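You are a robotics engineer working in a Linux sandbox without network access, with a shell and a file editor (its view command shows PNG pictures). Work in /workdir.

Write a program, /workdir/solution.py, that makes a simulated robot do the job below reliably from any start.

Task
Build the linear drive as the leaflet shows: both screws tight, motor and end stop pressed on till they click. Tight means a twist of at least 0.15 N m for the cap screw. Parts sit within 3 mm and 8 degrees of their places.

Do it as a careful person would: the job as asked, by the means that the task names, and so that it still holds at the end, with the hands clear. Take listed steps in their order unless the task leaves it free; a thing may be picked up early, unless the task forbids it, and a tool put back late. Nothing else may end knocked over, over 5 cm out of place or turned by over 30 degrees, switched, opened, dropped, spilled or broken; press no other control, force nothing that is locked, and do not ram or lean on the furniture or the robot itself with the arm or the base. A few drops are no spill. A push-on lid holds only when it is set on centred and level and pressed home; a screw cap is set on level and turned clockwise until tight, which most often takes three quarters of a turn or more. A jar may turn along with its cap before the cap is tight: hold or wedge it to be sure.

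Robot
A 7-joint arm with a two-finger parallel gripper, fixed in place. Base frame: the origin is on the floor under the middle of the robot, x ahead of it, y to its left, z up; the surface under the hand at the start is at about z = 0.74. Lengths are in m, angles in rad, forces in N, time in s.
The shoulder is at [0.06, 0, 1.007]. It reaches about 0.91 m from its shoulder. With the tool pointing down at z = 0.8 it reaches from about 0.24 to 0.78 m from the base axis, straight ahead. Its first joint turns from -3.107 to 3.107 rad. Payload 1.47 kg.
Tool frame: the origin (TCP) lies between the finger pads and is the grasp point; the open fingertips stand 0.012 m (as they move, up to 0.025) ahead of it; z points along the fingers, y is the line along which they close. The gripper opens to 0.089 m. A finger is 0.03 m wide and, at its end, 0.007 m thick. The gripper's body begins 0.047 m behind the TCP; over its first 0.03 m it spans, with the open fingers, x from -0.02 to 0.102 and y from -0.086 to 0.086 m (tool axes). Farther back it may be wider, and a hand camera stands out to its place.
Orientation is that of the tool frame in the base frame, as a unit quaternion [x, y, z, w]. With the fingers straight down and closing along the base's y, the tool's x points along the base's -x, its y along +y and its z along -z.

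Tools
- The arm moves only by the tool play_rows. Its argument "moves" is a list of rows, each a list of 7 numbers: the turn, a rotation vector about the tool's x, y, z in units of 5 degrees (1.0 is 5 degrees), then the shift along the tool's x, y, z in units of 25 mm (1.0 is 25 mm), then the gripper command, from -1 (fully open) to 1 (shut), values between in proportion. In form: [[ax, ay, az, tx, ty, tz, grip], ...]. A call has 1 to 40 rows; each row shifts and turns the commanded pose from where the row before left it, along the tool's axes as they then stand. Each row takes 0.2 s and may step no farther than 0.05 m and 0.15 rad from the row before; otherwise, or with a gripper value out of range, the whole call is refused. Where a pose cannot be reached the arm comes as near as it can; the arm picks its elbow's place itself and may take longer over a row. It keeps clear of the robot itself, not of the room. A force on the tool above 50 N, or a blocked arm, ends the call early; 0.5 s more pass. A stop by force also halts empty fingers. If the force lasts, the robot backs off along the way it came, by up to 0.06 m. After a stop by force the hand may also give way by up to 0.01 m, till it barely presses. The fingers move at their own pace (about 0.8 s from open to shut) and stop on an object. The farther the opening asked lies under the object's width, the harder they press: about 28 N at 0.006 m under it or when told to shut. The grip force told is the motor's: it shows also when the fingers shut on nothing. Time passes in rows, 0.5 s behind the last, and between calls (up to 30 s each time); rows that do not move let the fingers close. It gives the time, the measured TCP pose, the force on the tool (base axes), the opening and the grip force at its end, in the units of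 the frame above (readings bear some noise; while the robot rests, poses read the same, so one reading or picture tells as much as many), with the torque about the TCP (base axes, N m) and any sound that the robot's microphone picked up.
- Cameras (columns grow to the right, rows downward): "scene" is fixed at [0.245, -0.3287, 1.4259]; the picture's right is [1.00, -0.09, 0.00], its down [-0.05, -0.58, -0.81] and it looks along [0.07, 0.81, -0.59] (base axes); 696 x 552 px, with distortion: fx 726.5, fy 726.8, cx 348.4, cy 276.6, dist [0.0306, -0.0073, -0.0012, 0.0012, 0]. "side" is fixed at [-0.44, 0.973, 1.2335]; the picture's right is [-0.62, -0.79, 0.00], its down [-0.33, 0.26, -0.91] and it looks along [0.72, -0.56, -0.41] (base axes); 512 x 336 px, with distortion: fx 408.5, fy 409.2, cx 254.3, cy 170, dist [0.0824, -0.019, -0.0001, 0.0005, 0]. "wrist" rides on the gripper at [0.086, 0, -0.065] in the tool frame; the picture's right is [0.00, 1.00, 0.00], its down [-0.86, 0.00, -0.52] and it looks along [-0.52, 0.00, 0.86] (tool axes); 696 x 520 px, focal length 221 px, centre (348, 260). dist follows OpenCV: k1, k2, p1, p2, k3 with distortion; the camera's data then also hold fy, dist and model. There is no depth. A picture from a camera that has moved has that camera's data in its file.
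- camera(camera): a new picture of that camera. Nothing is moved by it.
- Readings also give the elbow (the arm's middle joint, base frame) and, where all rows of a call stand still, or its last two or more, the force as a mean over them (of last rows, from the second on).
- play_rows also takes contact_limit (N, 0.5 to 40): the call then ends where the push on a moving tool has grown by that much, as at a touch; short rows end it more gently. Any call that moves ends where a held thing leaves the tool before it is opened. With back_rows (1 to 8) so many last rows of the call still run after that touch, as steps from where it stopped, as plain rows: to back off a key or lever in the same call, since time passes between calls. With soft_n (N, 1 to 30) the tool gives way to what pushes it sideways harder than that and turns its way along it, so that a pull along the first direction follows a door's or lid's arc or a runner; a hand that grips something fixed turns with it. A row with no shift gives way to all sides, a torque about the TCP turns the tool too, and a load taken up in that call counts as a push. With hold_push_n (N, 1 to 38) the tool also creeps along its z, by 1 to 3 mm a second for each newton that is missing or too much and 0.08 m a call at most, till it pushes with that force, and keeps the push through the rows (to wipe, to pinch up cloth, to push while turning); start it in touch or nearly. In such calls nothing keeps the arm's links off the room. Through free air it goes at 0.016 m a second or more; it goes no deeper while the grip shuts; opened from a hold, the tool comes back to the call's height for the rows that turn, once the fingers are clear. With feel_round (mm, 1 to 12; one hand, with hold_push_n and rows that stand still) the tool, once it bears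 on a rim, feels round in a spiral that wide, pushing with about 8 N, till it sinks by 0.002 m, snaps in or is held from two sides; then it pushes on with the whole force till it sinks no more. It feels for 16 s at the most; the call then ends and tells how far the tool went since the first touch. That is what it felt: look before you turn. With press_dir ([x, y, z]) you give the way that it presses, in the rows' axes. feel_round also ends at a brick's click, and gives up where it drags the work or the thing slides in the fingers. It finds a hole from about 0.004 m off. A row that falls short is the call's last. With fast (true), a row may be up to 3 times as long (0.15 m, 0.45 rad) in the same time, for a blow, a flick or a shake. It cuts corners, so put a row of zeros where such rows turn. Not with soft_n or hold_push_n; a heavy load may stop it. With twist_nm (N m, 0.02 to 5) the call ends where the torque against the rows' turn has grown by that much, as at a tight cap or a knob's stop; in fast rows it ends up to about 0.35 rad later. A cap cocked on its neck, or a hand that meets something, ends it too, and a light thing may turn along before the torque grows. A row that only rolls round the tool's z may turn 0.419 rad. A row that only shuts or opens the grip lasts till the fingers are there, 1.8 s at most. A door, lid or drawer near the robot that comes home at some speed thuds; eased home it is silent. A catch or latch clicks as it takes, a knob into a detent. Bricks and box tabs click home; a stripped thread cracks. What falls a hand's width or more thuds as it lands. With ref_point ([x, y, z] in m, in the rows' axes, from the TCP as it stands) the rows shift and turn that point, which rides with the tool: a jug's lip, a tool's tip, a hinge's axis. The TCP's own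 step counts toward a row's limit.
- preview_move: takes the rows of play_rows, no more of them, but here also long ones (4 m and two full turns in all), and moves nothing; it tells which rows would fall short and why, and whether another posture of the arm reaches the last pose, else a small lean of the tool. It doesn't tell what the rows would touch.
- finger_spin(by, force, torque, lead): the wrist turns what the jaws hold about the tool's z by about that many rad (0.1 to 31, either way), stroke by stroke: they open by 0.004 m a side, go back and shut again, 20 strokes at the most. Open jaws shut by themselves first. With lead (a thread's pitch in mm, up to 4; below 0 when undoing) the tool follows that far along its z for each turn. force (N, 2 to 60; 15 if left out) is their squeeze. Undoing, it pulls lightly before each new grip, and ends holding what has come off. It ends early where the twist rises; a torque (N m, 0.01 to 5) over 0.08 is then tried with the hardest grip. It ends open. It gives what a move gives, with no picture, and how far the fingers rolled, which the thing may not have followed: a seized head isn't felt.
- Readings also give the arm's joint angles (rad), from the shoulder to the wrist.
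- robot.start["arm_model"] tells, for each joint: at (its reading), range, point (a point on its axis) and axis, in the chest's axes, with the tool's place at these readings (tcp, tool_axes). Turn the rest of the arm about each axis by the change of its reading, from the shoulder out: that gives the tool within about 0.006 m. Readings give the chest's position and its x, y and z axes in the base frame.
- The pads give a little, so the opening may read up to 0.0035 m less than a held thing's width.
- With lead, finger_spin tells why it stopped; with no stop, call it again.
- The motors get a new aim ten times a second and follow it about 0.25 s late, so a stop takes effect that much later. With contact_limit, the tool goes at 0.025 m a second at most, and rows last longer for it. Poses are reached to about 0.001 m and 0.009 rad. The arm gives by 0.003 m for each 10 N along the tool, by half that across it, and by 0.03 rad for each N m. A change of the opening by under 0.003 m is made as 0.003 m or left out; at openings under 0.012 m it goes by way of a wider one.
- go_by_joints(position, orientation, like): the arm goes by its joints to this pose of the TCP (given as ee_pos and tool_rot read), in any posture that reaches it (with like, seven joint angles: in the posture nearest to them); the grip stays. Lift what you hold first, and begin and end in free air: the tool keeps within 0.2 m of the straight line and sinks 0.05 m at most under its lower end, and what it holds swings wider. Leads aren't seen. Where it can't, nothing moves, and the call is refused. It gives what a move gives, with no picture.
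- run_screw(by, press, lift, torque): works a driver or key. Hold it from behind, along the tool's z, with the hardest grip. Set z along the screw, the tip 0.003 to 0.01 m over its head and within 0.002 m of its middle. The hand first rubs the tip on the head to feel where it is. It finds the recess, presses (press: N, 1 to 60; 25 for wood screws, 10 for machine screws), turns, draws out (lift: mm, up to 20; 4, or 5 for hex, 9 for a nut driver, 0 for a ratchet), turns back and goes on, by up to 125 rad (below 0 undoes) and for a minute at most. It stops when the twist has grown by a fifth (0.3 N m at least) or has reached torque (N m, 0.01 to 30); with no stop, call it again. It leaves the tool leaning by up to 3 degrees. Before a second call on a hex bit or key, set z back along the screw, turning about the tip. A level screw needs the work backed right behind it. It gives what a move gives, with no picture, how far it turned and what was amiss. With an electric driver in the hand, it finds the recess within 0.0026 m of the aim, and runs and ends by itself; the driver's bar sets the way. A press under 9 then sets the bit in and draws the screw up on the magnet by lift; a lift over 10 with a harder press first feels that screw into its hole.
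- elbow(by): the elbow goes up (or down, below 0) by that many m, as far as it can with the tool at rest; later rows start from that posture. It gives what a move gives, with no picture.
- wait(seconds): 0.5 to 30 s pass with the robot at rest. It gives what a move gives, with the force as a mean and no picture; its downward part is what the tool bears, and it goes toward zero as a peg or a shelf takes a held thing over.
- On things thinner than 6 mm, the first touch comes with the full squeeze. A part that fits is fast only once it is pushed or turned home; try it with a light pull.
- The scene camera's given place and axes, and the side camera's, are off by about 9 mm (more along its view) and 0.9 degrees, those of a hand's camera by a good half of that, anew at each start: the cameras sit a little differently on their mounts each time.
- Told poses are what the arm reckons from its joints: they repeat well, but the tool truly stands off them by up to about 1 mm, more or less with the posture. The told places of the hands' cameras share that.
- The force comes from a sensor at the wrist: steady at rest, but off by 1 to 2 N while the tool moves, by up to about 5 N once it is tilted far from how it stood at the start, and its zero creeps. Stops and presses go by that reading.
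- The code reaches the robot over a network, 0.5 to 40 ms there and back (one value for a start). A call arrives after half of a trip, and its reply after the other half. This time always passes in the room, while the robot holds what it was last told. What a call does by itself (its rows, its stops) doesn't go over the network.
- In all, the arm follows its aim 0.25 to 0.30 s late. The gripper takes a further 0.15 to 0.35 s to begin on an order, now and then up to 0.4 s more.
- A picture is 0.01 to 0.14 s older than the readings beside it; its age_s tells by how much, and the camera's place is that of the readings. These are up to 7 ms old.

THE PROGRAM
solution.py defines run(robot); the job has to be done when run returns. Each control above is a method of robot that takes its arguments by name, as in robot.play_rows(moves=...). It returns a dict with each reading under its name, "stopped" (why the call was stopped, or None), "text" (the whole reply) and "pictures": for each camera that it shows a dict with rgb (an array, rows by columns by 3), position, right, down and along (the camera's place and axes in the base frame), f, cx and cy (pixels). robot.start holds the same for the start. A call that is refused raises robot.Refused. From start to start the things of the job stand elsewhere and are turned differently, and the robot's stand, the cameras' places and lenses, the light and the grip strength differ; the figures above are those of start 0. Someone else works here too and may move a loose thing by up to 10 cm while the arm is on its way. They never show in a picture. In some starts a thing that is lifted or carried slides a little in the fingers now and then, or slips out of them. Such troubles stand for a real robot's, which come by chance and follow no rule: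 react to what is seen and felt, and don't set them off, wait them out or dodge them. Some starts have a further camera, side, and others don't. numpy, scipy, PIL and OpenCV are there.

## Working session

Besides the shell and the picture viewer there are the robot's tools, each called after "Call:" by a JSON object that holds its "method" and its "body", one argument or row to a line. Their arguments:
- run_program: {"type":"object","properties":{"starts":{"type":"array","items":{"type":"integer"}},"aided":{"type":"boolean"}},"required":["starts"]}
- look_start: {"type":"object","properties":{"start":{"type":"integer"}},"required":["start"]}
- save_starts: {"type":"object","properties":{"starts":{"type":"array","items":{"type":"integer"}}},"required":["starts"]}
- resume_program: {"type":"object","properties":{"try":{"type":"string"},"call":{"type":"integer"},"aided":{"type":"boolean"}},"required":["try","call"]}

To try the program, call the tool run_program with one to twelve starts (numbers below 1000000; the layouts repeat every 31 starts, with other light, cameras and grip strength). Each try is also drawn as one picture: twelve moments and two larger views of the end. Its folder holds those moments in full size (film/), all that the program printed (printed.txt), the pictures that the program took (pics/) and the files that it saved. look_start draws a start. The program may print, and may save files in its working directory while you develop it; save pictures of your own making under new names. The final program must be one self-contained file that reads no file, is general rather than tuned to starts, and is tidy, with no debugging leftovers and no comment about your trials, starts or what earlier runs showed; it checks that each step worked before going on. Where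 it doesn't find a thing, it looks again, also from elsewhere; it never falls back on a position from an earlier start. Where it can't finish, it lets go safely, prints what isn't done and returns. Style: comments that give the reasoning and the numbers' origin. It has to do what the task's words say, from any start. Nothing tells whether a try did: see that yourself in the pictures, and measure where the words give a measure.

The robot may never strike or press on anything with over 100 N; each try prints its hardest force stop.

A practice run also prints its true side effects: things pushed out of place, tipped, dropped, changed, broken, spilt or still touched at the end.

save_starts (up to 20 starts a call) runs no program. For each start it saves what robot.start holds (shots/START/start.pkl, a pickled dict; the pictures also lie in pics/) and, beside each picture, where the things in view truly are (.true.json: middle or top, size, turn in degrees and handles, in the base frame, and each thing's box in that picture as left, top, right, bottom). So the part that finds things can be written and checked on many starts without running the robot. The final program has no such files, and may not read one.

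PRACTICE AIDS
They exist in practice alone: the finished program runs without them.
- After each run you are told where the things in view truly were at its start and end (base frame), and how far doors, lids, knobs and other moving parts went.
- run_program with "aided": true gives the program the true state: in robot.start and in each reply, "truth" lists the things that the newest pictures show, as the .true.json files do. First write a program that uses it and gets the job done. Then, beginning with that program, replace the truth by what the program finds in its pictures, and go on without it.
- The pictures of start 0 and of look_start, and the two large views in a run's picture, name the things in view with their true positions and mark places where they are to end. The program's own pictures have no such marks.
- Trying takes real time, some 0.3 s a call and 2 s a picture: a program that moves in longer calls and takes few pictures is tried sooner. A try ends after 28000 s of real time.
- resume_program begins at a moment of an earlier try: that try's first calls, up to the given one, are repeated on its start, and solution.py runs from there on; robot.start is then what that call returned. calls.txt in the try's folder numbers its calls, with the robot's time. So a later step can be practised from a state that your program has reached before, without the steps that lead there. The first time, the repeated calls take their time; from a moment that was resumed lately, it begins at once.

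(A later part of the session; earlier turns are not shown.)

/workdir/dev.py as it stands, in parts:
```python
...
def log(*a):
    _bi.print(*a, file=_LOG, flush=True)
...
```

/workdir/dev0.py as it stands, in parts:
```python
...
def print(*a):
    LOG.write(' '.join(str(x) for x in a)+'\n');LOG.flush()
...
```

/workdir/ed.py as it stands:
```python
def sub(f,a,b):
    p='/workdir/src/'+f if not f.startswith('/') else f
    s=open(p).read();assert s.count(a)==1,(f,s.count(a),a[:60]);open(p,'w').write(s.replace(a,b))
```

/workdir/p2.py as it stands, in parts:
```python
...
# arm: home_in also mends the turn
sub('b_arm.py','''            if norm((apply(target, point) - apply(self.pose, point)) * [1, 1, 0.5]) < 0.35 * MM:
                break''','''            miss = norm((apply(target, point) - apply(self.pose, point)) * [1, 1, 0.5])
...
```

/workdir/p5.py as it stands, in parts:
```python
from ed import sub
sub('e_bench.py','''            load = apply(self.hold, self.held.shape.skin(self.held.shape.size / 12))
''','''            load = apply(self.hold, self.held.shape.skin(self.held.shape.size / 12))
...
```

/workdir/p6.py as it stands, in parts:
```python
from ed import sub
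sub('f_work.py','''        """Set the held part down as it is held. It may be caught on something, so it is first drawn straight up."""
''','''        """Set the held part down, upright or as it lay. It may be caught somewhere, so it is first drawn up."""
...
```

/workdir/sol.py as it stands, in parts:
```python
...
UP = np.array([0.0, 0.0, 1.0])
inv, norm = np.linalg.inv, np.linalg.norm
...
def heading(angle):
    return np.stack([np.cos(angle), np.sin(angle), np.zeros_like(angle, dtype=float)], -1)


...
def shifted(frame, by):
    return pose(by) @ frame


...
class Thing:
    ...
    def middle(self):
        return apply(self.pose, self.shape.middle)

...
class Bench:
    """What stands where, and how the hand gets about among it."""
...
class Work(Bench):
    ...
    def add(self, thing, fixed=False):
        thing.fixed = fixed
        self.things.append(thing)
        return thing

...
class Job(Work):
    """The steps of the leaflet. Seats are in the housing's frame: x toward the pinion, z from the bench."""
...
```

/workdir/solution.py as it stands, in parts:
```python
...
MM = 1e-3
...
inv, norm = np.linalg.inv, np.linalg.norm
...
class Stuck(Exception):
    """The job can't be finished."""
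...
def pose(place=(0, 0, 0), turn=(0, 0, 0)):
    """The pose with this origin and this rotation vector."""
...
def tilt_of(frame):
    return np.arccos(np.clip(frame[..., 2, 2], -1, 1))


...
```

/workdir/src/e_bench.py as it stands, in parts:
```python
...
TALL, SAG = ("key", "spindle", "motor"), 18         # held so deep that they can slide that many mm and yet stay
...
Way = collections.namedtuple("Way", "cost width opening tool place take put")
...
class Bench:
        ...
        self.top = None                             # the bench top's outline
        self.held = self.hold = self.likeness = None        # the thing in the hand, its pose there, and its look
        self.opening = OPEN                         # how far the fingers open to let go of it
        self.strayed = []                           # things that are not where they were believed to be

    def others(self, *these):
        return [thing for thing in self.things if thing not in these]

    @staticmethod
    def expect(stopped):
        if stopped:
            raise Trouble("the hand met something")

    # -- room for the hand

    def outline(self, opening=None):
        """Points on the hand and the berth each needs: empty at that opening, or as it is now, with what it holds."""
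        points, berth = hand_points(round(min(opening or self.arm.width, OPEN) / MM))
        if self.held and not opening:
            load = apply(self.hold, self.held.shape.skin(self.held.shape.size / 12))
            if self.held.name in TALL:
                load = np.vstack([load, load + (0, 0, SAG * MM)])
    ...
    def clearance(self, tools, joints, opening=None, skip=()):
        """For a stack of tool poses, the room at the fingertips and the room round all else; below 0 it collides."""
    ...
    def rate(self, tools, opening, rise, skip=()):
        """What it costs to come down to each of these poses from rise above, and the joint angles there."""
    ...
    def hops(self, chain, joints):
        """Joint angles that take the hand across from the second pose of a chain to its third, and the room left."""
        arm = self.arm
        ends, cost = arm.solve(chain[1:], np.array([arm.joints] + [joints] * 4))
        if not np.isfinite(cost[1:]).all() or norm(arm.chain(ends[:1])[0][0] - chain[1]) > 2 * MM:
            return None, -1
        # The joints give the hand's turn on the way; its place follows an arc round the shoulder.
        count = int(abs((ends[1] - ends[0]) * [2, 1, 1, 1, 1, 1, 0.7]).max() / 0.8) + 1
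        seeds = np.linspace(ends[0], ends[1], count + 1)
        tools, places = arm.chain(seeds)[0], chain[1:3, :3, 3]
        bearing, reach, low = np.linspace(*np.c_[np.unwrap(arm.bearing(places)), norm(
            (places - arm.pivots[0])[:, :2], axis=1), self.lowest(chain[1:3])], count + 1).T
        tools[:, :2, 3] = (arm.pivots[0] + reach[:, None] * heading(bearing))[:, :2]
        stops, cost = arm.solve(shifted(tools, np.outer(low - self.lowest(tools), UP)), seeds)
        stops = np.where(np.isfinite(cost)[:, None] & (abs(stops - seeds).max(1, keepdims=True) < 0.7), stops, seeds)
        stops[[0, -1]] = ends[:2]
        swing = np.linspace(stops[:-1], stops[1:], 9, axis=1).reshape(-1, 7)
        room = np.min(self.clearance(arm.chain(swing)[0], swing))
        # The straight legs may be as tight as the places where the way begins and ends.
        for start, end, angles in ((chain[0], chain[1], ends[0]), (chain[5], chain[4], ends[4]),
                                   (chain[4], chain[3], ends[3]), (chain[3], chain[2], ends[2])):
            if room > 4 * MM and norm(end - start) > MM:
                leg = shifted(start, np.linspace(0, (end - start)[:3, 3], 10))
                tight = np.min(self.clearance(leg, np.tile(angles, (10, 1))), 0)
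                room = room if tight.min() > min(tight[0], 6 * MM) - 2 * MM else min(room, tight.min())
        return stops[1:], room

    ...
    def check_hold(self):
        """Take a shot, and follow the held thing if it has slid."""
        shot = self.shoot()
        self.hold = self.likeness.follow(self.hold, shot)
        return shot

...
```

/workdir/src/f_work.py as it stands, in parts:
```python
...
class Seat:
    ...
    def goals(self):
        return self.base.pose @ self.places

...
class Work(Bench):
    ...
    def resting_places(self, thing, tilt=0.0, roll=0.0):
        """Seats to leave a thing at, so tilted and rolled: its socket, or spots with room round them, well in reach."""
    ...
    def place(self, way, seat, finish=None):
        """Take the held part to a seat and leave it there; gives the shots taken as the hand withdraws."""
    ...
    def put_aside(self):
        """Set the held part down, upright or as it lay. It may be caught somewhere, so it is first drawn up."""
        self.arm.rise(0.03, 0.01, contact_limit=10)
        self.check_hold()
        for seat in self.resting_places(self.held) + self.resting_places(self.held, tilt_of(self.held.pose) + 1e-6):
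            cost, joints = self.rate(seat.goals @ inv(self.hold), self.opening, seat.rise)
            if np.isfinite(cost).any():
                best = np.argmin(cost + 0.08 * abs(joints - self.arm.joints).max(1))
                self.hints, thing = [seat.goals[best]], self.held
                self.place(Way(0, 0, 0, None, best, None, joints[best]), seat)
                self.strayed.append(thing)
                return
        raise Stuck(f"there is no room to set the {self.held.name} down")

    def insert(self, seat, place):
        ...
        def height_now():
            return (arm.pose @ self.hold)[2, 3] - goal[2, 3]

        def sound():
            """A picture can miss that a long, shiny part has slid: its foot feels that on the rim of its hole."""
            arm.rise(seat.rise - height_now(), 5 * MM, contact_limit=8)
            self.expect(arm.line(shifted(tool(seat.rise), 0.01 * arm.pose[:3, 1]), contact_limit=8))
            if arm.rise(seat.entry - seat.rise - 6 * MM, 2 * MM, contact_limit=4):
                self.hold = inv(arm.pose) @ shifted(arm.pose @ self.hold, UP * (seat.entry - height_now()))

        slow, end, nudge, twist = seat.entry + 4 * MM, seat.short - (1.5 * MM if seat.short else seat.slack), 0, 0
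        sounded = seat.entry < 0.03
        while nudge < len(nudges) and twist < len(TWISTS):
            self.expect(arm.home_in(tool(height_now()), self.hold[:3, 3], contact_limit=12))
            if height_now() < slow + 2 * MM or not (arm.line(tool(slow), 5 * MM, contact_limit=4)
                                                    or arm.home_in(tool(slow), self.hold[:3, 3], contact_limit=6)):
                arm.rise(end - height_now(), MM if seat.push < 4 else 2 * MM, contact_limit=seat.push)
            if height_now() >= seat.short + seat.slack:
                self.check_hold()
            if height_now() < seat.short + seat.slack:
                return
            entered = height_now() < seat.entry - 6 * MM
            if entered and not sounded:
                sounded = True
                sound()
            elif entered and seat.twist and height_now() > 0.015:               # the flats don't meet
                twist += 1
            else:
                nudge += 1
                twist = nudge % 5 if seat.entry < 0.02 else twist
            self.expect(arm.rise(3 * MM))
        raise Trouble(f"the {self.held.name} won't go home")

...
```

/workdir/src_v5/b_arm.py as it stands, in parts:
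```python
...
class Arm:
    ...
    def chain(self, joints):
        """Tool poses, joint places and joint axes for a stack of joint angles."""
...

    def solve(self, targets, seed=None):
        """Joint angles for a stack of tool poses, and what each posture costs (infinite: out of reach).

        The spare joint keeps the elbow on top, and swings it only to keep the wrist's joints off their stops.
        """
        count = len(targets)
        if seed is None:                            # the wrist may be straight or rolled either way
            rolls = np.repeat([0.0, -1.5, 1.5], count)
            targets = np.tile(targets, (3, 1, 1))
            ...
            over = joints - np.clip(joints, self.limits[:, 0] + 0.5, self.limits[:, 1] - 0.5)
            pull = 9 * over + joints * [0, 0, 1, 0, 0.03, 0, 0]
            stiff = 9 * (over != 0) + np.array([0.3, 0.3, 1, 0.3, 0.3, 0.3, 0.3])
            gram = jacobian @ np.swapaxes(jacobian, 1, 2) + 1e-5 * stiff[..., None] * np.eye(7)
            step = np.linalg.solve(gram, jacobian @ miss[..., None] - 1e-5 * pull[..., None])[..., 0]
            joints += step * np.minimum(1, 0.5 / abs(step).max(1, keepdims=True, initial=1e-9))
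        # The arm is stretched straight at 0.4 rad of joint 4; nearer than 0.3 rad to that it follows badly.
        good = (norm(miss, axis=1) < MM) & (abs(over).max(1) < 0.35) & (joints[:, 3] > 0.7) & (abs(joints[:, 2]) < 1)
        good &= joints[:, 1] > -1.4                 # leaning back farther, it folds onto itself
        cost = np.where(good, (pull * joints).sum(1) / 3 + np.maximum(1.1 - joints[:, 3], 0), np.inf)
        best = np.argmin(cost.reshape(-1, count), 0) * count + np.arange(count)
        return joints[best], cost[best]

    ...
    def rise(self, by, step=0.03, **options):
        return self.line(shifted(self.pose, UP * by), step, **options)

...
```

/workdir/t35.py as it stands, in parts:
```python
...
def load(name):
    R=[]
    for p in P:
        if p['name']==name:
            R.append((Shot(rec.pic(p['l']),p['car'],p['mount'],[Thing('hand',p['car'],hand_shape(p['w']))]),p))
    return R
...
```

```bash
cd /workdir && cat > t77.py <<'E'
import pickle,numpy as np
np.set_printoptions(precision=2,suppress=True,linewidth=200)
R=pickle.load(open('/tmp/sv.pkl','rb'))
p=lambda r:print('%.4f'%r[0],*r[1:5],r[5],'F %.1f drift %.1f miss %.1f'%r[6:9],(r[9] or '')[:20])
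print('drift or miss')
for r in sorted([r for r in R if r[7]>2.5 or r[8]>3],key=lambda r:-max(r[7],r[8]))[:25]: p(r)
print('near double')
for r in sorted([r for r in R if np.hypot(r[5][1],r[5][5])<.17],key=lambda r:np.hypot(r[5][1],r[5][5]))[:45]: p(r)
for lim in (.1,.15,.2,.25,.3): print(lim,sum(np.hypot(r[5][1],r[5][5])<lim for r in R),len({r[1] for r in R if np.hypot(r[5][1],r[5][5])<lim}))
E
python t77.py
```

```text
drift or miss
0.1153 039_start205 1864 go_by_joints 0 [ 0.14  0.2   0.29  1.94 -0.07  1.02 -2.27] F 1.3 drift -1.0 miss 37.6 the held thing left 
0.1104 039_start211 340 go_by_joints 0 [ 1.37  0.52  0.07  1.77 -0.39  0.83 -1.47] F 1.6 drift -1.0 miss 35.6 the held thing left 
0.1217 040_start246 716 go_by_joints 0 [-0.17  0.38 -0.01  2.   -0.02  0.89 -0.11] F 3.5 drift -1.0 miss 28.4 the held thing left 
0.1161 038_start172 379 go_by_joints 0 [ 0.22  0.4   0.03  1.89 -0.02  0.85 -2.36] F 1.2 drift -1.0 miss 25.3 the held thing left 
0.0143 041_start260 357 play_rows 1 [ 0.93  0.04  0.2   2.61  0.27 -0.03 -0.26] F 24.2 drift 24.7 miss -1.0 
0.1129 040_start211 836 go_by_joints 0 [ 0.92  0.45  0.13  1.66  0.13  1.71 -1.93] F 1.8 drift -1.0 miss 15.9 the held thing left 
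0.1213 038_start171 888 go_by_joints 0 [ 0.77  0.15  0.2   2.03 -0.03  0.96 -1.92] F 1.1 drift -1.0 miss 13.3 the held thing left 
0.1069 039_start205 395 go_by_joints 0 [ 0.06  0.42 -0.03  1.72  0.03  1.   -1.57] F 9.5 drift -1.0 miss 7.7 
0.1216 040_start246 717 play_rows 2 [-0.17  0.38 -0.01  2.   -0.02  0.89 -0.11] F 0.4 drift 6.6 miss -1.0 
0.1278 039_start209 804 go_by_joints 0 [ 1.04  0.11  0.05  2.13 -0.01  0.91  1.97] F 1.4 drift -1.0 miss 6.5 the held thing left 
0.0129 041_start260 356 go_by_joints 0 [ 0.94  0.03  0.13  2.63  0.2  -0.04 -0.19] F 3.4 drift -1.0 miss 5.8 
0.1132 040_start219 134 go_by_joints 0 [ 1.06  0.44  0.02  1.83 -0.01  0.88  0.27] F 0.3 drift -1.0 miss 4.7 the held thing left 
0.0115 036_start105 600 play_rows 1 [ 1.    0.03  0.05  2.63  0.18 -0.04 -0.17] F 6.9 drift 4.6 miss -1.0 
0.0921 040_start218 739 play_rows 1 [ 0.34  0.57 -0.01  1.48  0.01  1.09  1.64] F 0.4 drift 3.4 miss -1.0 
0.1063 036_start128 194 play_rows 2 [ 0.87  0.6   0.03  1.7  -0.03  0.85 -1.09] F 1.5 drift 3.4 miss -1.0 
0.0528 038_start160 859 go_by_joints 0 [ 1.37  0.15 -0.07  2.39  0.36  0.23  1.55] F 1.0 drift -1.0 miss 3.4 the held thing left 
0.0431 036_start105 1133 play_rows 2 [ 1.25  0.3  -0.14  2.19 -1.36  0.17 -1.48] F 2.7 drift 3.2 miss -1.0 
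0.0515 038_start173 684 play_rows 2 [ 1.39  0.36 -0.16  2.11 -1.24  0.23 -1.51] F 1.5 drift 3.2 miss -1.0 
0.1128 040_start211 837 play_rows 2 [ 0.92  0.45  0.13  1.65  0.13  1.71 -1.94] F 0.5 drift 3.2 miss -1.0 
0.0893 038_start166 188 play_rows 2 [ 0.88  0.76  0.01  1.43 -0.01  0.95  1.43] F 0.9 drift 3.2 miss -1.0 
0.0685 036_start107 133 play_rows 1 [ 1.36  0.92  0.08  1.15 -0.07  1.07 -2.22] F 1.0 drift 3.1 miss -1.0 
0.0438 039_start193 812 play_rows 2 [ 1.28  0.27 -0.15  2.23 -1.44  0.19 -1.39] F 0.9 drift 3.1 miss -1.0 
0.0425 039_start216 748 play_rows 2 [ 1.09  0.23 -0.05  2.3  -0.91  0.15 -2.01] F 1.1 drift 3.1 miss -1.0 
0.0343 041_start248 701 play_rows 2 [ 1.12  0.24 -0.12  2.26 -1.64  0.11 -1.31] F 0.4 drift 3.1 miss -1.0 
0.0178 036_start128 728 play_rows 2 [ 1.36  0.37 -0.52  2.19 -1.28 -0.09 -1.68] F 0.5 drift 3.1 miss -1.0 
near double
0.0207 036_start117 896 play_rows 28 [ 0.66  0.    0.12  2.32 -1.05  0.   -2.09] F 1.2 drift -1.0 miss -1.0 
0.0207 036_start117 898 play_rows 2 [ 0.66  0.    0.12  2.32 -1.06  0.   -2.09] F 1.2 drift 0.3 miss -1.0 
0.0213 040_start241 943 play_rows 2 [ 0.72 -0.01  0.06  2.34 -0.98  0.01 -2.15] F 1.3 drift 0.1 miss -1.0 
0.0215 040_start241 941 play_rows 28 [ 0.72 -0.01  0.06  2.34 -0.98  0.01 -2.15] F 1.3 drift -1.0 miss -1.0 
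0.0200 036_start117 886 play_rows 2 [ 0.66  0.01  0.11  2.33 -1.1  -0.01 -2.05] F 0.9 drift -1.0 miss -1.0 
0.0206 036_start117 884 play_rows 2 [ 0.67  0.01  0.11  2.32 -1.15 -0.   -2.  ] F 1.0 drift -1.0 miss -1.0 
0.0199 040_start241 916 play_rows 3 [ 0.75  0.01  0.02  2.33 -1.02 -0.01 -2.12] F 0.9 drift -1.0 miss -1.0 
0.0202 040_start241 920 play_rows 2 [ 0.75  0.02  0.02  2.33 -1.03 -0.01 -2.11] F 1.5 drift -1.0 miss -1.0 
0.0221 039_start207 719 play_rows 2 [ 0.19  0.01 -0.17  2.48 -2.11  0.02 -1.02] F 0.5 drift -1.0 miss -1.0 
0.0222 039_start207 716 play_rows 2 [ 0.19  0.01 -0.17  2.48 -2.11  0.02 -1.01] F 0.5 drift -1.0 miss -1.0 
0.0197 040_start241 919 play_rows 2 [ 0.75  0.02  0.02  2.33 -1.05 -0.01 -2.09] F 1.1 drift -1.0 miss -1.0 
0.0202 036_start117 885 play_rows 2 [ 0.67  0.02  0.1   2.31 -1.19 -0.01 -1.96] F 1.4 drift -1.0 miss -1.0 
0.0207 040_start241 918 play_rows 2 [ 0.75  0.02  0.02  2.32 -1.07 -0.   -2.08] F 1.0 drift -1.0 miss -1.0 
0.0204 036_start117 882 play_rows 3 [ 0.67  0.02  0.1   2.31 -1.19 -0.01 -1.95] F 1.1 drift -1.0 miss -1.0 
0.0224 039_start207 717 play_rows 2 [ 0.19  0.01 -0.16  2.48 -2.11  0.02 -1.01] F 0.4 drift -1.0 miss -1.0 
0.0224 039_start207 718 play_rows 2 [ 0.19  0.01 -0.16  2.48 -2.11  0.02 -1.01] F 0.5 drift -1.0 miss -1.0 
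0.0192 036_start117 887 play_rows 2 [ 0.66  0.02  0.11  2.32 -1.16 -0.01 -1.99] F 1.0 drift -1.0 miss -1.0 
0.0191 039_start216 718 go_by_joints 0 [ 0.94 -0.    0.04  2.25 -1.25 -0.02 -1.98] F 1.3 drift -1.0 miss 0.1 
0.0208 040_start241 921 play_rows 2 [ 0.75  0.02  0.02  2.32 -1.1  -0.   -2.05] F 1.3 drift -1.0 miss -1.0 
0.0232 039_start207 715 play_rows 25 [ 0.19  0.   -0.17  2.49 -2.08  0.03 -1.04] F 0.6 drift -1.0 miss -1.0 
0.0223 036_start117 835 play_rows 2 [ 0.94  0.04 -0.15  2.3  -0.85  0.01 -2.28] F 1.2 drift 0.1 miss -1.0 
0.0224 036_start117 833 play_rows 28 [ 0.94  0.04 -0.15  2.3  -0.85  0.01 -2.28] F 1.1 drift -1.0 miss -1.0 
0.0216 040_start241 864 play_rows 28 [ 0.92  0.04 -0.13  2.3  -0.86  0.   -2.28] F 1.1 drift -1.0 miss -1.0 
0.0216 040_start241 866 play_rows 2 [ 0.92  0.04 -0.13  2.29 -0.86  0.   -2.27] F 1.1 drift 0.1 miss -1.0 
0.0143 041_start260 357 play_rows 1 [ 0.93  0.04  0.2   2.61  0.27 -0.03 -0.26] F 24.2 drift 24.7 miss -1.0 
0.0245 039_start207 721 play_rows 2 [ 0.19  0.03 -0.15  2.46 -2.21  0.04 -0.9 ] F 0.4 drift 0.0 miss -1.0 
0.0245 039_start207 720 play_rows 6 [ 0.19  0.03 -0.15  2.46 -2.21  0.04 -0.89] F 0.7 drift -1.0 miss -1.0 stopped in row 6: th
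0.0217 038_start170 741 go_by_joints 0 [0.78 0.04 0.06 2.6  0.51 0.03 2.51] F 1.9 drift -1.0 miss 0.9 
0.0129 041_start260 356 go_by_joints 0 [ 0.94  0.03  0.13  2.63  0.2  -0.04 -0.19] F 3.4 drift -1.0 miss 5.8 
0.0247 036_start127 709 play_rows 4 [ 0.73  0.03 -0.01  2.62 -2.29  0.04 -0.8 ] F 1.1 drift -1.0 miss -1.0 
0.0204 036_start124 645 play_rows 3 [ 0.94  0.05  0.06  2.42 -2.57 -0.01 -0.58] F 0.5 drift -1.0 miss -1.0 
0.0242 036_start127 676 play_rows 5 [ 0.69  0.04  0.08  2.43 -1.78  0.03 -1.03] F 1.0 drift -1.0 miss -1.0 
0.0115 036_start105 600 play_rows 1 [ 1.    0.03  0.05  2.63  0.18 -0.04 -0.17] F 6.9 drift 4.6 miss -1.0 
0.0108 036_start105 599 go_by_joints 0 [ 1.02  0.03  0.04  2.64  0.15 -0.05 -0.14] F 2.7 drift -1.0 miss 0.8 
0.0211 039_start207 656 play_rows 2 [ 0.18  0.05 -0.17  2.43 -2.06  0.   -1.06] F 0.4 drift -1.0 miss -1.0 
0.0215 039_start207 653 play_rows 25 [ 0.18  0.05 -0.17  2.43 -2.06  0.01 -1.07] F 0.4 drift -1.0 miss -1.0 
0.0211 039_start207 654 play_rows 2 [ 0.18  0.06 -0.17  2.43 -2.07  0.   -1.06] F 0.2 drift -1.0 miss -1.0 
0.0213 039_start207 655 play_rows 2 [ 0.18  0.06 -0.17  2.43 -2.05  0.01 -1.07] F 0.7 drift -1.0 miss -1.0 
0.0244 040_start220 721 go_by_joints 0 [0.88 0.05 0.16 2.44 1.71 0.03 1.38] F 0.9 drift -1.0 miss 0.2 
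0.0236 040_start220 722 play_rows 1 [0.88 0.05 0.16 2.44 1.72 0.02 1.37] F 1.1 drift 0.5 miss -1.0 
0.0210 036_start117 826 play_rows 2 [ 1.01  0.06 -0.22  2.29 -0.95 -0.01 -2.19] F 0.9 drift -1.0 miss -1.0 
0.0225 040_start241 856 play_rows 3 [ 0.97  0.06 -0.17  2.29 -0.92  0.01 -2.2 ] F 1.1 drift -1.0 miss -1.0 
0.0219 036_start117 825 play_rows 2 [ 1.01  0.06 -0.23  2.28 -0.98  0.   -2.15] F 1.0 drift -1.0 miss -1.0 
0.0225 040_start241 858 play_rows 2 [ 0.96  0.06 -0.17  2.29 -0.92  0.01 -2.21] F 1.2 drift -1.0 miss -1.0 
0.0259 041_start260 358 play_rows 3 [ 0.85  0.    0.21  2.6   0.43  0.06 -0.41] F 28.5 drift -1.0 miss -1.0 stopped in row 3: th
0.1 100 18
0.15 151 29
0.2 231 41
0.25 408 48
0.3 794 49
```

```bash
cd /workdir && cat > t77.py <<'E'
import pickle,numpy as np
np.set_printoptions(precision=2,suppress=True,linewidth=200)
R=pickle.load(open('/tmp/sv.pkl','rb'))
m=lambda r:np.linalg.norm([r[5][1],r[5][5],.25*np.sin(r[5][4])])
p=lambda r:print('%.3f %.4f'%(m(r),r[0]),*r[1:5],r[5],'F %.1f drift %.1f miss %.1f'%r[6:9],(r[9] or '')[:20])
for r in sorted(R,key=m)[:42]: p(r)
for lim in (.1,.15,.2,.25,.3): print(lim,sum(m(r)<lim for r in R),len({r[1] for r in R if m(r)<lim}))
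E
python t77.py
```

```text
0.065 0.0099 036_start105 601 play_rows 2 [ 1.02  0.03 -0.01  2.65  0.08 -0.05 -0.07] F 14.4 drift -1.0 miss -1.0 
0.065 0.0108 036_start105 599 go_by_joints 0 [ 1.02  0.03  0.04  2.64  0.15 -0.05 -0.14] F 2.7 drift -1.0 miss 0.8 
0.069 0.0129 041_start260 356 go_by_joints 0 [ 0.94  0.03  0.13  2.63  0.2  -0.04 -0.19] F 3.4 drift -1.0 miss 5.8 
0.070 0.0115 036_start105 600 play_rows 1 [ 1.    0.03  0.05  2.63  0.18 -0.04 -0.17] F 6.9 drift 4.6 miss -1.0 
0.080 0.0143 041_start260 357 play_rows 1 [ 0.93  0.04  0.2   2.61  0.27 -0.03 -0.26] F 24.2 drift 24.7 miss -1.0 
0.099 0.0233 041_start260 361 go_by_joints 0 [ 0.85  0.04  0.12  2.59 -0.32  0.05  0.1 ] F 0.7 drift -1.0 miss 0.7 
0.121 0.0259 041_start260 358 play_rows 3 [ 0.85  0.    0.21  2.6   0.43  0.06 -0.41] F 28.5 drift -1.0 miss -1.0 stopped in row 3: th
0.132 0.0217 038_start170 741 go_by_joints 0 [0.78 0.04 0.06 2.6  0.51 0.03 2.51] F 1.9 drift -1.0 miss 0.9 
0.141 0.0276 039_start205 429 go_by_joints 0 [ 0.36 -0.09  0.03  2.74 -0.36  0.07 -1.12] F 0.3 drift -1.0 miss 0.3 
0.145 0.0204 036_start124 645 play_rows 3 [ 0.94  0.05  0.06  2.42 -2.57 -0.01 -0.58] F 0.5 drift -1.0 miss -1.0 
0.153 0.0317 040_start246 902 go_by_joints 0 [-0.52  0.04 -0.11  2.65  0.38  0.12 -0.48] F 1.3 drift -1.0 miss 0.7 
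0.153 0.0317 040_start246 903 play_rows 1 [-0.52  0.04 -0.11  2.65  0.38  0.12 -0.47] F 1.3 drift 0.5 miss -1.0 
0.155 0.0384 038_start171 1194 go_by_joints 0 [ 1.25  0.01  0.01  2.62  0.11  0.15 -0.15] F 1.1 drift -1.0 miss 0.8 
0.157 0.0387 038_start171 1195 play_rows 1 [ 1.25  0.01  0.01  2.63  0.11  0.15 -0.15] F 1.1 drift 0.8 miss -1.0 
0.162 0.0311 036_start124 640 play_rows 2 [ 0.92  0.12  0.12  2.42 -2.76  0.06 -0.37] F 0.7 drift -1.0 miss -1.0 
0.165 0.0191 038_start161 1025 play_rows 2 [-1.17  0.06  1.08  2.43 -2.5  -0.03 -0.75] F 1.8 drift -1.0 miss -1.0 
0.166 0.0384 041_start249 688 play_rows 6 [ 0.56 -0.07  0.28  2.4  -0.15  0.14 -2.93] F 1.4 drift -1.0 miss -1.0 
0.166 0.0383 036_start125 708 play_rows 6 [ 0.53 -0.08  0.32  2.41 -0.13  0.14 -2.95] F 1.0 drift -1.0 miss -1.0 
0.167 0.0303 036_start124 637 play_rows 3 [ 0.93  0.12  0.11  2.41 -2.73  0.06 -0.4 ] F 0.5 drift -1.0 miss -1.0 
0.168 0.0273 036_start122 808 play_rows 1 [ 0.14  0.07 -0.15  2.37 -0.61  0.05 -2.47] F 0.8 drift 0.1 miss -1.0 
0.168 0.0176 038_start173 345 go_by_joints 0 [ 1.07  0.08 -0.04  2.55 -0.63 -0.02  0.61] F 1.2 drift -1.0 miss 0.6 
0.168 0.0273 036_start122 807 go_by_joints 0 [ 0.14  0.07 -0.15  2.37 -0.62  0.05 -2.47] F 0.8 drift -1.0 miss 0.4 
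0.168 0.0188 038_start161 1024 play_rows 2 [-1.16  0.05  1.07  2.43 -2.46 -0.03 -0.77] F 2.0 drift -1.0 miss -1.0 
0.168 0.0387 041_start260 359 play_rows 4 [ 0.78 -0.08 -0.02  2.59  0.18  0.14 -0.2 ] F 0.9 drift -1.0 miss -1.0 
0.168 0.0313 036_start124 639 play_rows 2 [ 0.93  0.12  0.11  2.42 -2.72  0.07 -0.4 ] F 0.5 drift -1.0 miss -1.0 
0.169 0.0177 038_start173 346 play_rows 1 [ 1.08  0.08 -0.05  2.55 -0.64 -0.02  0.62] F 1.0 drift 0.5 miss -1.0 
0.169 0.0326 039_start191 793 go_by_joints 0 [ 0.69  0.04  0.17  2.52 -2.56  0.09 -0.52] F 0.8 drift -1.0 miss 0.6 
0.170 0.0206 040_start246 828 go_by_joints 0 [-0.66  0.14 -0.03  2.55 -0.35 -0.04  0.07] F 0.8 drift -1.0 miss 0.9 
0.170 0.0328 039_start191 794 play_rows 1 [ 0.69  0.04  0.17  2.52 -2.56  0.09 -0.52] F 0.7 drift 0.4 miss -1.0 
0.171 0.0311 036_start124 638 play_rows 2 [ 0.95  0.12  0.09  2.42 -2.69  0.07 -0.44] F 0.4 drift -1.0 miss -1.0 
0.173 0.0389 040_start218 644 play_rows 6 [ 0.44 -0.07  0.41  2.4  -0.11  0.15 -2.98] F 1.4 drift -1.0 miss -1.0 
0.173 0.0184 038_start161 988 play_rows 6 [-0.28  0.09  0.21  2.36 -2.53 -0.04 -0.67] F 2.0 drift -1.0 miss -1.0 stopped in row 4: th
0.175 0.0187 038_start161 989 play_rows 2 [-0.28  0.09  0.21  2.36 -2.52 -0.04 -0.68] F 2.2 drift 1.4 miss -1.0 
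0.177 0.0187 038_start161 1026 play_rows 2 [-1.15  0.05  1.05  2.43 -2.43 -0.04 -0.81] F 2.2 drift -1.0 miss -1.0 
0.179 0.0180 038_start161 1023 play_rows 25 [-1.15  0.04  1.05  2.44 -2.4  -0.04 -0.83] F 2.1 drift -1.0 miss -1.0 
0.181 0.0375 036_start123 1175 go_by_joints 0 [ 1.04  0.02  0.01  2.57 -0.41  0.15 -0.64] F 1.0 drift -1.0 miss 0.4 
0.181 0.0154 038_start161 986 play_rows 2 [-0.27  0.07  0.18  2.36 -2.48 -0.06 -0.72] F 3.2 drift -1.0 miss -1.0 
0.181 0.0162 038_start161 987 play_rows 2 [-0.26  0.07  0.18  2.36 -2.46 -0.05 -0.75] F 1.1 drift -1.0 miss -1.0 
0.183 0.0159 038_start161 983 play_rows 25 [-0.26  0.07  0.18  2.36 -2.46 -0.06 -0.75] F 1.6 drift -1.0 miss -1.0 
0.184 0.0159 038_start161 985 play_rows 2 [-0.26  0.08  0.18  2.36 -2.47 -0.06 -0.74] F 2.0 drift -1.0 miss -1.0 
0.185 0.0225 038_start161 1027 play_rows 6 [-1.13  0.08  1.04  2.44 -2.42 -0.01 -0.83] F 2.2 drift -1.0 miss -1.0 stopped in row 6: th
0.185 0.0225 038_start161 1028 play_rows 2 [-1.13  0.08  1.04  2.44 -2.42 -0.01 -0.83] F 2.1 drift 0.0 miss -1.0 
0.1 6 2
0.15 10 5
0.2 53 22
0.25 162 35
0.3 391 43
```

```bash
cd /workdir && cp -r src src_v6 && cat > e9.py <<'E'
from ed import sub
sub('b_arm.py','''    def solve(self, targets, seed=None):''','''    @staticmethod
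    def shaky(joints):
        """With joints 2, 5 and 6 all near zero, the arm has no hold on a sideways move and shakes ever harder."""
        return norm([joints[:, 1], joints[:, 5], 0.25 * np.sin(joints[:, 4])], axis=0) < 0.15

    def solve(self, targets, seed=None):''')
sub('b_arm.py','''        good &= joints[:, 1] > -1.4                 # leaning back farther, it folds onto itself
''','''        good &= (joints[:, 1] > -1.4) & ~self.shaky(joints)     # leaning back farther, it folds onto itself
''')
sub('e_bench.py','''        room = np.min(self.clearance(arm.chain(swing)[0], swing))
''','''        room = min(np.min(self.clearance(arm.chain(swing)[0], swing)), 5 * MM if arm.shaky(stops).any() else 1)
''')
sub('f_work.py','''        self.arm.rise(0.03, 0.01, contact_limit=10)
        self.check_hold()
        for seat in self.resting_places(self.held) + self.resting_places(self.held, tilt_of(self.held.pose) + 1e-6):
            cost, joints = self.rate(seat.goals @ inv(self.hold), self.opening, seat.rise)
            if np.isfinite(cost).any():
                best = np.argmin(cost + 0.08 * abs(joints - self.arm.joints).max(1))
                self.hints, thing = [seat.goals[best]], self.held
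                self.place(Way(0, 0, 0, None, best, None, joints[best]), seat)
                self.strayed.append(thing)
                return
        raise Stuck(f"there is no room to set the {self.held.name} down")
''','''        arm, thing = self.arm, self.held
        for seat in 2 * self.resting_places(thing) + self.resting_places(thing, tilt_of(thing.pose) + 1e-6):
            cost, joints = self.rate(seat.goals @ inv(self.hold), self.opening, seat.rise)
            if np.isfinite(cost).any():
                best = np.argmin(cost + 0.08 * abs(joints - arm.joints).max(1))
                try:
                    arm.rise(0.03, 0.01, contact_limit=10)
                    self.check_hold()
                    self.hints = [seat.goals[best]]
                    self.place(Way(0, 0, 0, None, best, None, joints[best]), seat)
                    return self.strayed.append(thing)
                except Trouble:
                    if not arm.laden:
                        raise
        raise Stuck(f"there is no room to set the {thing.name} down")
''')
sub('f_work.py','''            """A picture can miss that a long, shiny part has slid: its foot feels that on the rim of its hole."""''','''            """A picture can miss that a tall, plain part has slid: its foot feels that on the rim of its hole."""''')
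sub('f_work.py','0.01 * arm.pose[:3, 1]), contact_limit=8))','8 * MM * arm.pose[:3, 1]), contact_limit=8))')
sub('f_work.py','''        sounded = seat.entry < 0.03
''','''        sounded = self.held.name not in TALL or seat.slack > 0.015
''')
sub('f_work.py','''            entered = height_now() < seat.entry - 6 * MM
            if entered and not sounded:
                sounded = True
                sound()
            elif entered and seat.twist and height_now() > 0.015:               # the flats don't meet
''','''            if not sounded:
                sounded = True
                sound()
            elif seat.twist and 0.015 < height_now() < seat.entry - 6 * MM:     # it is in, but the flats don't meet
''')
E
python e9.py && python build.py && sed -n '/def insert/,/def inspect/p' src/f_work.py; awk 'length>120' solution.py
```

```text
    def insert(self, seat, place):
        """Lower the held part into a seat by feel. If it catches, it is lifted off and tried a little differently."""
        arm, goal = self.arm, seat.goals[place]
        along = heading(yaw_of(goal @ inv(self.hold)))
        nudges = [NUDGES[0], *np.outer(SLIDES, along), *NUDGES[1:]] if seat.entry > 0.03 else NUDGES

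        def tool(height):
            lean = self.lean * (goal[2, 3] + height - SPINDLE_FOOT) * (seat.threaded and height > slow)
            turned = goal @ upright((0, 0, 0), TWISTS[twist] * seat.twist)
            return shifted(turned, UP * height + nudges[nudge] + lean) @ inv(self.hold)

        def height_now():
            return (arm.pose @ self.hold)[2, 3] - goal[2, 3]

        def sound():
            """A picture can miss that a tall, plain part has slid: its foot feels that on the rim of its hole."""
            arm.rise(seat.rise - height_now(), 5 * MM, contact_limit=8)
            self.expect(arm.line(shifted(tool(seat.rise), 8 * MM * arm.pose[:3, 1]), contact_limit=8))
            if arm.rise(seat.entry - seat.rise - 6 * MM, 2 * MM, contact_limit=4):
                self.hold = inv(arm.pose) @ shifted(arm.pose @ self.hold, UP * (seat.entry - height_now()))

        slow, end, nudge, twist = seat.entry + 4 * MM, seat.short - (1.5 * MM if seat.short else seat.slack), 0, 0
        sounded = self.held.name not in TALL or seat.slack > 0.015
        while nudge < len(nudges) and twist < len(TWISTS):
            self.expect(arm.home_in(tool(height_now()), self.hold[:3, 3], contact_limit=12))
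            if height_now() < slow + 2 * MM or not (arm.line(tool(slow), 5 * MM, contact_limit=4)
                                                    or arm.home_in(tool(slow), self.hold[:3, 3], contact_limit=6)):
                arm.rise(end - height_now(), MM if seat.push < 4 else 2 * MM, contact_limit=seat.push)
            if height_now() >= seat.short + seat.slack:
                self.check_hold()
            if height_now() < seat.short + seat.slack:
                return
            if not sounded:
                sounded = True
                sound()
            elif seat.twist and 0.015 < height_now() < seat.entry - 6 * MM:     # it is in, but the flats don't meet
                twist += 1
            else:
                nudge += 1
                twist = nudge % 5 if seat.entry < 0.02 else twist
            self.expect(arm.rise(3 * MM))
        raise Trouble(f"the {self.held.name} won't go home")

    def inspect(self, thing, seat, shots):
```

```bash
cd /workdir && cat > e9.py <<'E'
from ed import sub
sub('f_work.py','''UP * (seat.entry - height_now()))

''','''UP * (seat.entry - height_now()))
            else:
                arm.rise(6 * MM)

''')
sub('f_work.py','''        sounded = self.held.name not in TALL or seat.slack > 0.015
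''','''        sounded = self.held.name not in TALL or seat.slack >= seat.entry        # the bare bench has no rim
''')
E
python e9.py && cat > xf.py <<'E'
# ---- forced branches (dev only)
_S=int(_os.getcwd().split('start')[1].split('_')[0]) if 'runs' in _os.getcwd() else -1
_done=set()
_pk0=Bench.pick
def _pick(s,t,way):
    _pk0(s,t,way)
    if t.name in _done: return
    if t.name=='motor':
        _done.add(t.name);log('   FORCED motor sag')
        s.hold=inv(s.arm.pose)@shifted(s.arm.pose@s.hold,UP*(.008 if _S%2 else .014));s.likeness.follow=lambda h,shot:h
Bench.pick=_pick
_tg=Job.tighten
def _tg2(s,*a):
    _tg(s,*a)
    if 'k' in _done:
        log('   FORCED key sag');s.hold=inv(s.arm.pose)@shifted(s.arm.pose@s.hold,UP*.014);s.likeness.follow=lambda h,shot:h
    _done.add('k')
Job.tighten=_tg2
_settle2=settle
def settle(t,*a,**k):
    r=_settle2(t,*a,**k)
    if t.name=='end stop' and t.middle[2]>.9 and 'lean' not in _done:
        _done.add('lean');t.pose=shifted(t.pose,3*MM*heading(_S*2.));log('   FORCED end stop seen off')
    return r
E
python build.py dev.py x2.py xf.py; awk 'length>120' sol.py
```

```text
(no output)
```

Call:
{"method": "run_program", "body": {
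  "starts": [291,254],
  "aided": true
}}

```text
start 291: the program ran to its end; ended at 1476 s after 955 calls; force stops 0; side effects: none; picture: runs/042_start291/film.png
truly, at the start (base frame, m): small black ball bearing middle [0.02, 0.475, 0.745], turned -14.0 degrees; white gear wheel middle [0.01, 0.639, 0.751], turned 175.0 degrees; brass pinion middle [0.236, 0.67, 0.752], turned 16.0 degrees; short threaded spindle middle [0.46, 0.445, 0.835], turned -45.0 degrees; blue housing cover middle [0.17, 0.758, 0.748], turned 44.0 degrees; large orange ball bearing middle [0.134, 0.623, 0.746], turned -72.0 degrees; red buffer ring middle [0.208, 0.283, 0.745], turned 77.0 degrees; bronze half nut middle [0.29, 0.269, 0.753], turned -40.0 degrees; bronze half nut middle [0.261, 0.354, 0.753], turned 174.0 degrees; green nut carriage middle [0.207, 0.395, 0.757], turned 75.0 degrees; cap screw middle [0.564, 0.528, 0.75], turned 47.0 degrees; cap screw middle [0.589, 0.577, 0.75], turned -18.0 degrees; yellow end stop middle [0.367, 0.193, 0.749], turned -66.0 degrees; black motor middle [0.49, 0.175, 0.778], turned -108.0 degrees; tee handled hex key middle [0.46, 0.311, 0.798], turned -45.0 degrees; gear housing middle [0.304, 0.516, 0.77], turned -45.0 degrees
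truly, at the end (base frame, m): small black ball bearing middle [0.29, 0.531, 0.756], turned -55.0 degrees; white gear wheel middle [0.29, 0.531, 0.773], turned 122.0 degrees; brass pinion middle [0.327, 0.493, 0.774], turned -7.0 degrees; short threaded spindle middle [0.291, 0.531, 0.842], turned 2.0 degrees; blue housing cover middle [0.304, 0.516, 0.795], turned -45.0 degrees; large orange ball bearing middle [0.29, 0.531, 0.802], turned -102.0 degrees; red buffer ring middle [0.29, 0.531, 0.813], turned 32.0 degrees; bronze half nut middle [0.296, 0.536, 0.831], turned 46.0 degrees; bronze half nut middle [0.285, 0.525, 0.831], turned -135.0 degrees; green nut carriage middle [0.291, 0.531, 0.835], turned 135.0 degrees; cap screw middle [0.371, 0.501, 0.789], turned 114.0 degrees; cap screw middle [0.238, 0.531, 0.789], turned -23.0 degrees; yellow end stop middle [0.291, 0.532, 0.929], turned 21.0 degrees; black motor middle [0.327, 0.493, 0.815], turned -48.0 degrees; gear housing middle [0.304, 0.516, 0.77], turned -45.0 degrees; tee handled hex key middle [0.46, 0.311, 0.798], turned -46.0 degrees
Trying again: the key has slid in the fingers or misses the screw, which is not tight.
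The linear drive is built.

start 254: the program ran to its end; ended at 1368 s after 877 calls; force stops 0; side effects: none; picture: runs/042_start254/film.png
truly, at the start (base frame, m): small black ball bearing middle [0.66, 0.055, 0.745], turned 94.0 degrees; white gear wheel middle [0.368, 0.334, 0.751], turned -16.0 degrees; brass pinion middle [0.371, 0.125, 0.752], turned -115.0 degrees; short threaded spindle middle [0.59, -0.16, 0.835], turned -90.0 degrees; blue housing cover middle [0.636, 0.249, 0.748], turned 174.0 degrees; large orange ball bearing middle [0.29, 0.152, 0.746], turned -169.0 degrees; red buffer ring middle [0.653, -0.028, 0.745], turned 14.0 degrees; bronze half nut middle [0.489, 0.172, 0.753], turned 177.0 degrees; bronze half nut middle [0.389, -0.086, 0.753], turned -14.0 degrees; green nut carriage middle [0.33, -0.201, 0.757], turned 126.0 degrees; cap screw middle [0.68, -0.33, 0.75], turned -89.0 degrees; cap screw middle [0.537, -0.157, 0.75], turned 8.0 degrees; yellow end stop middle [0.666, -0.153, 0.749], turned -32.0 degrees; black motor middle [0.664, 0.122, 0.778], turned -178.0 degrees; tee handled hex key middle [0.495, -0.255, 0.798], turned -90.0 degrees
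truly, at the end (base frame, m): small black ball bearing middle [0.53, 0.02, 0.756], turned 64.0 degrees; white gear wheel middle [0.53, 0.02, 0.773], turned -27.0 degrees; brass pinion middle [0.53, -0.033, 0.774], turned -127.0 degrees; short threaded spindle middle [0.53, 0.021, 0.842], turned -87.0 degrees; blue housing cover middle [0.53, 0.0, 0.795], turned -90.0 degrees; large orange ball bearing middle [0.53, 0.02, 0.802], turned -166.0 degrees; red buffer ring middle [0.53, 0.02, 0.813], turned -16.0 degrees; bronze half nut middle [0.538, 0.02, 0.831], turned 0.0 degrees; bronze half nut middle [0.522, 0.021, 0.831], turned -179.0 degrees; green nut carriage middle [0.53, 0.021, 0.835], turned 90.0 degrees; cap screw middle [0.493, 0.057, 0.789], turned -94.0 degrees; cap screw middle [0.567, -0.058, 0.789], turned -74.0 degrees; yellow end stop middle [0.528, 0.021, 0.929], turned -46.0 degrees; black motor middle [0.53, -0.033, 0.815], turned -162.0 degrees; gear housing middle [0.53, 0.0, 0.77], turned -90.0 degrees; tee handled hex key middle [0.495, -0.257, 0.798], turned -90.0 degrees
The linear drive is built.
```

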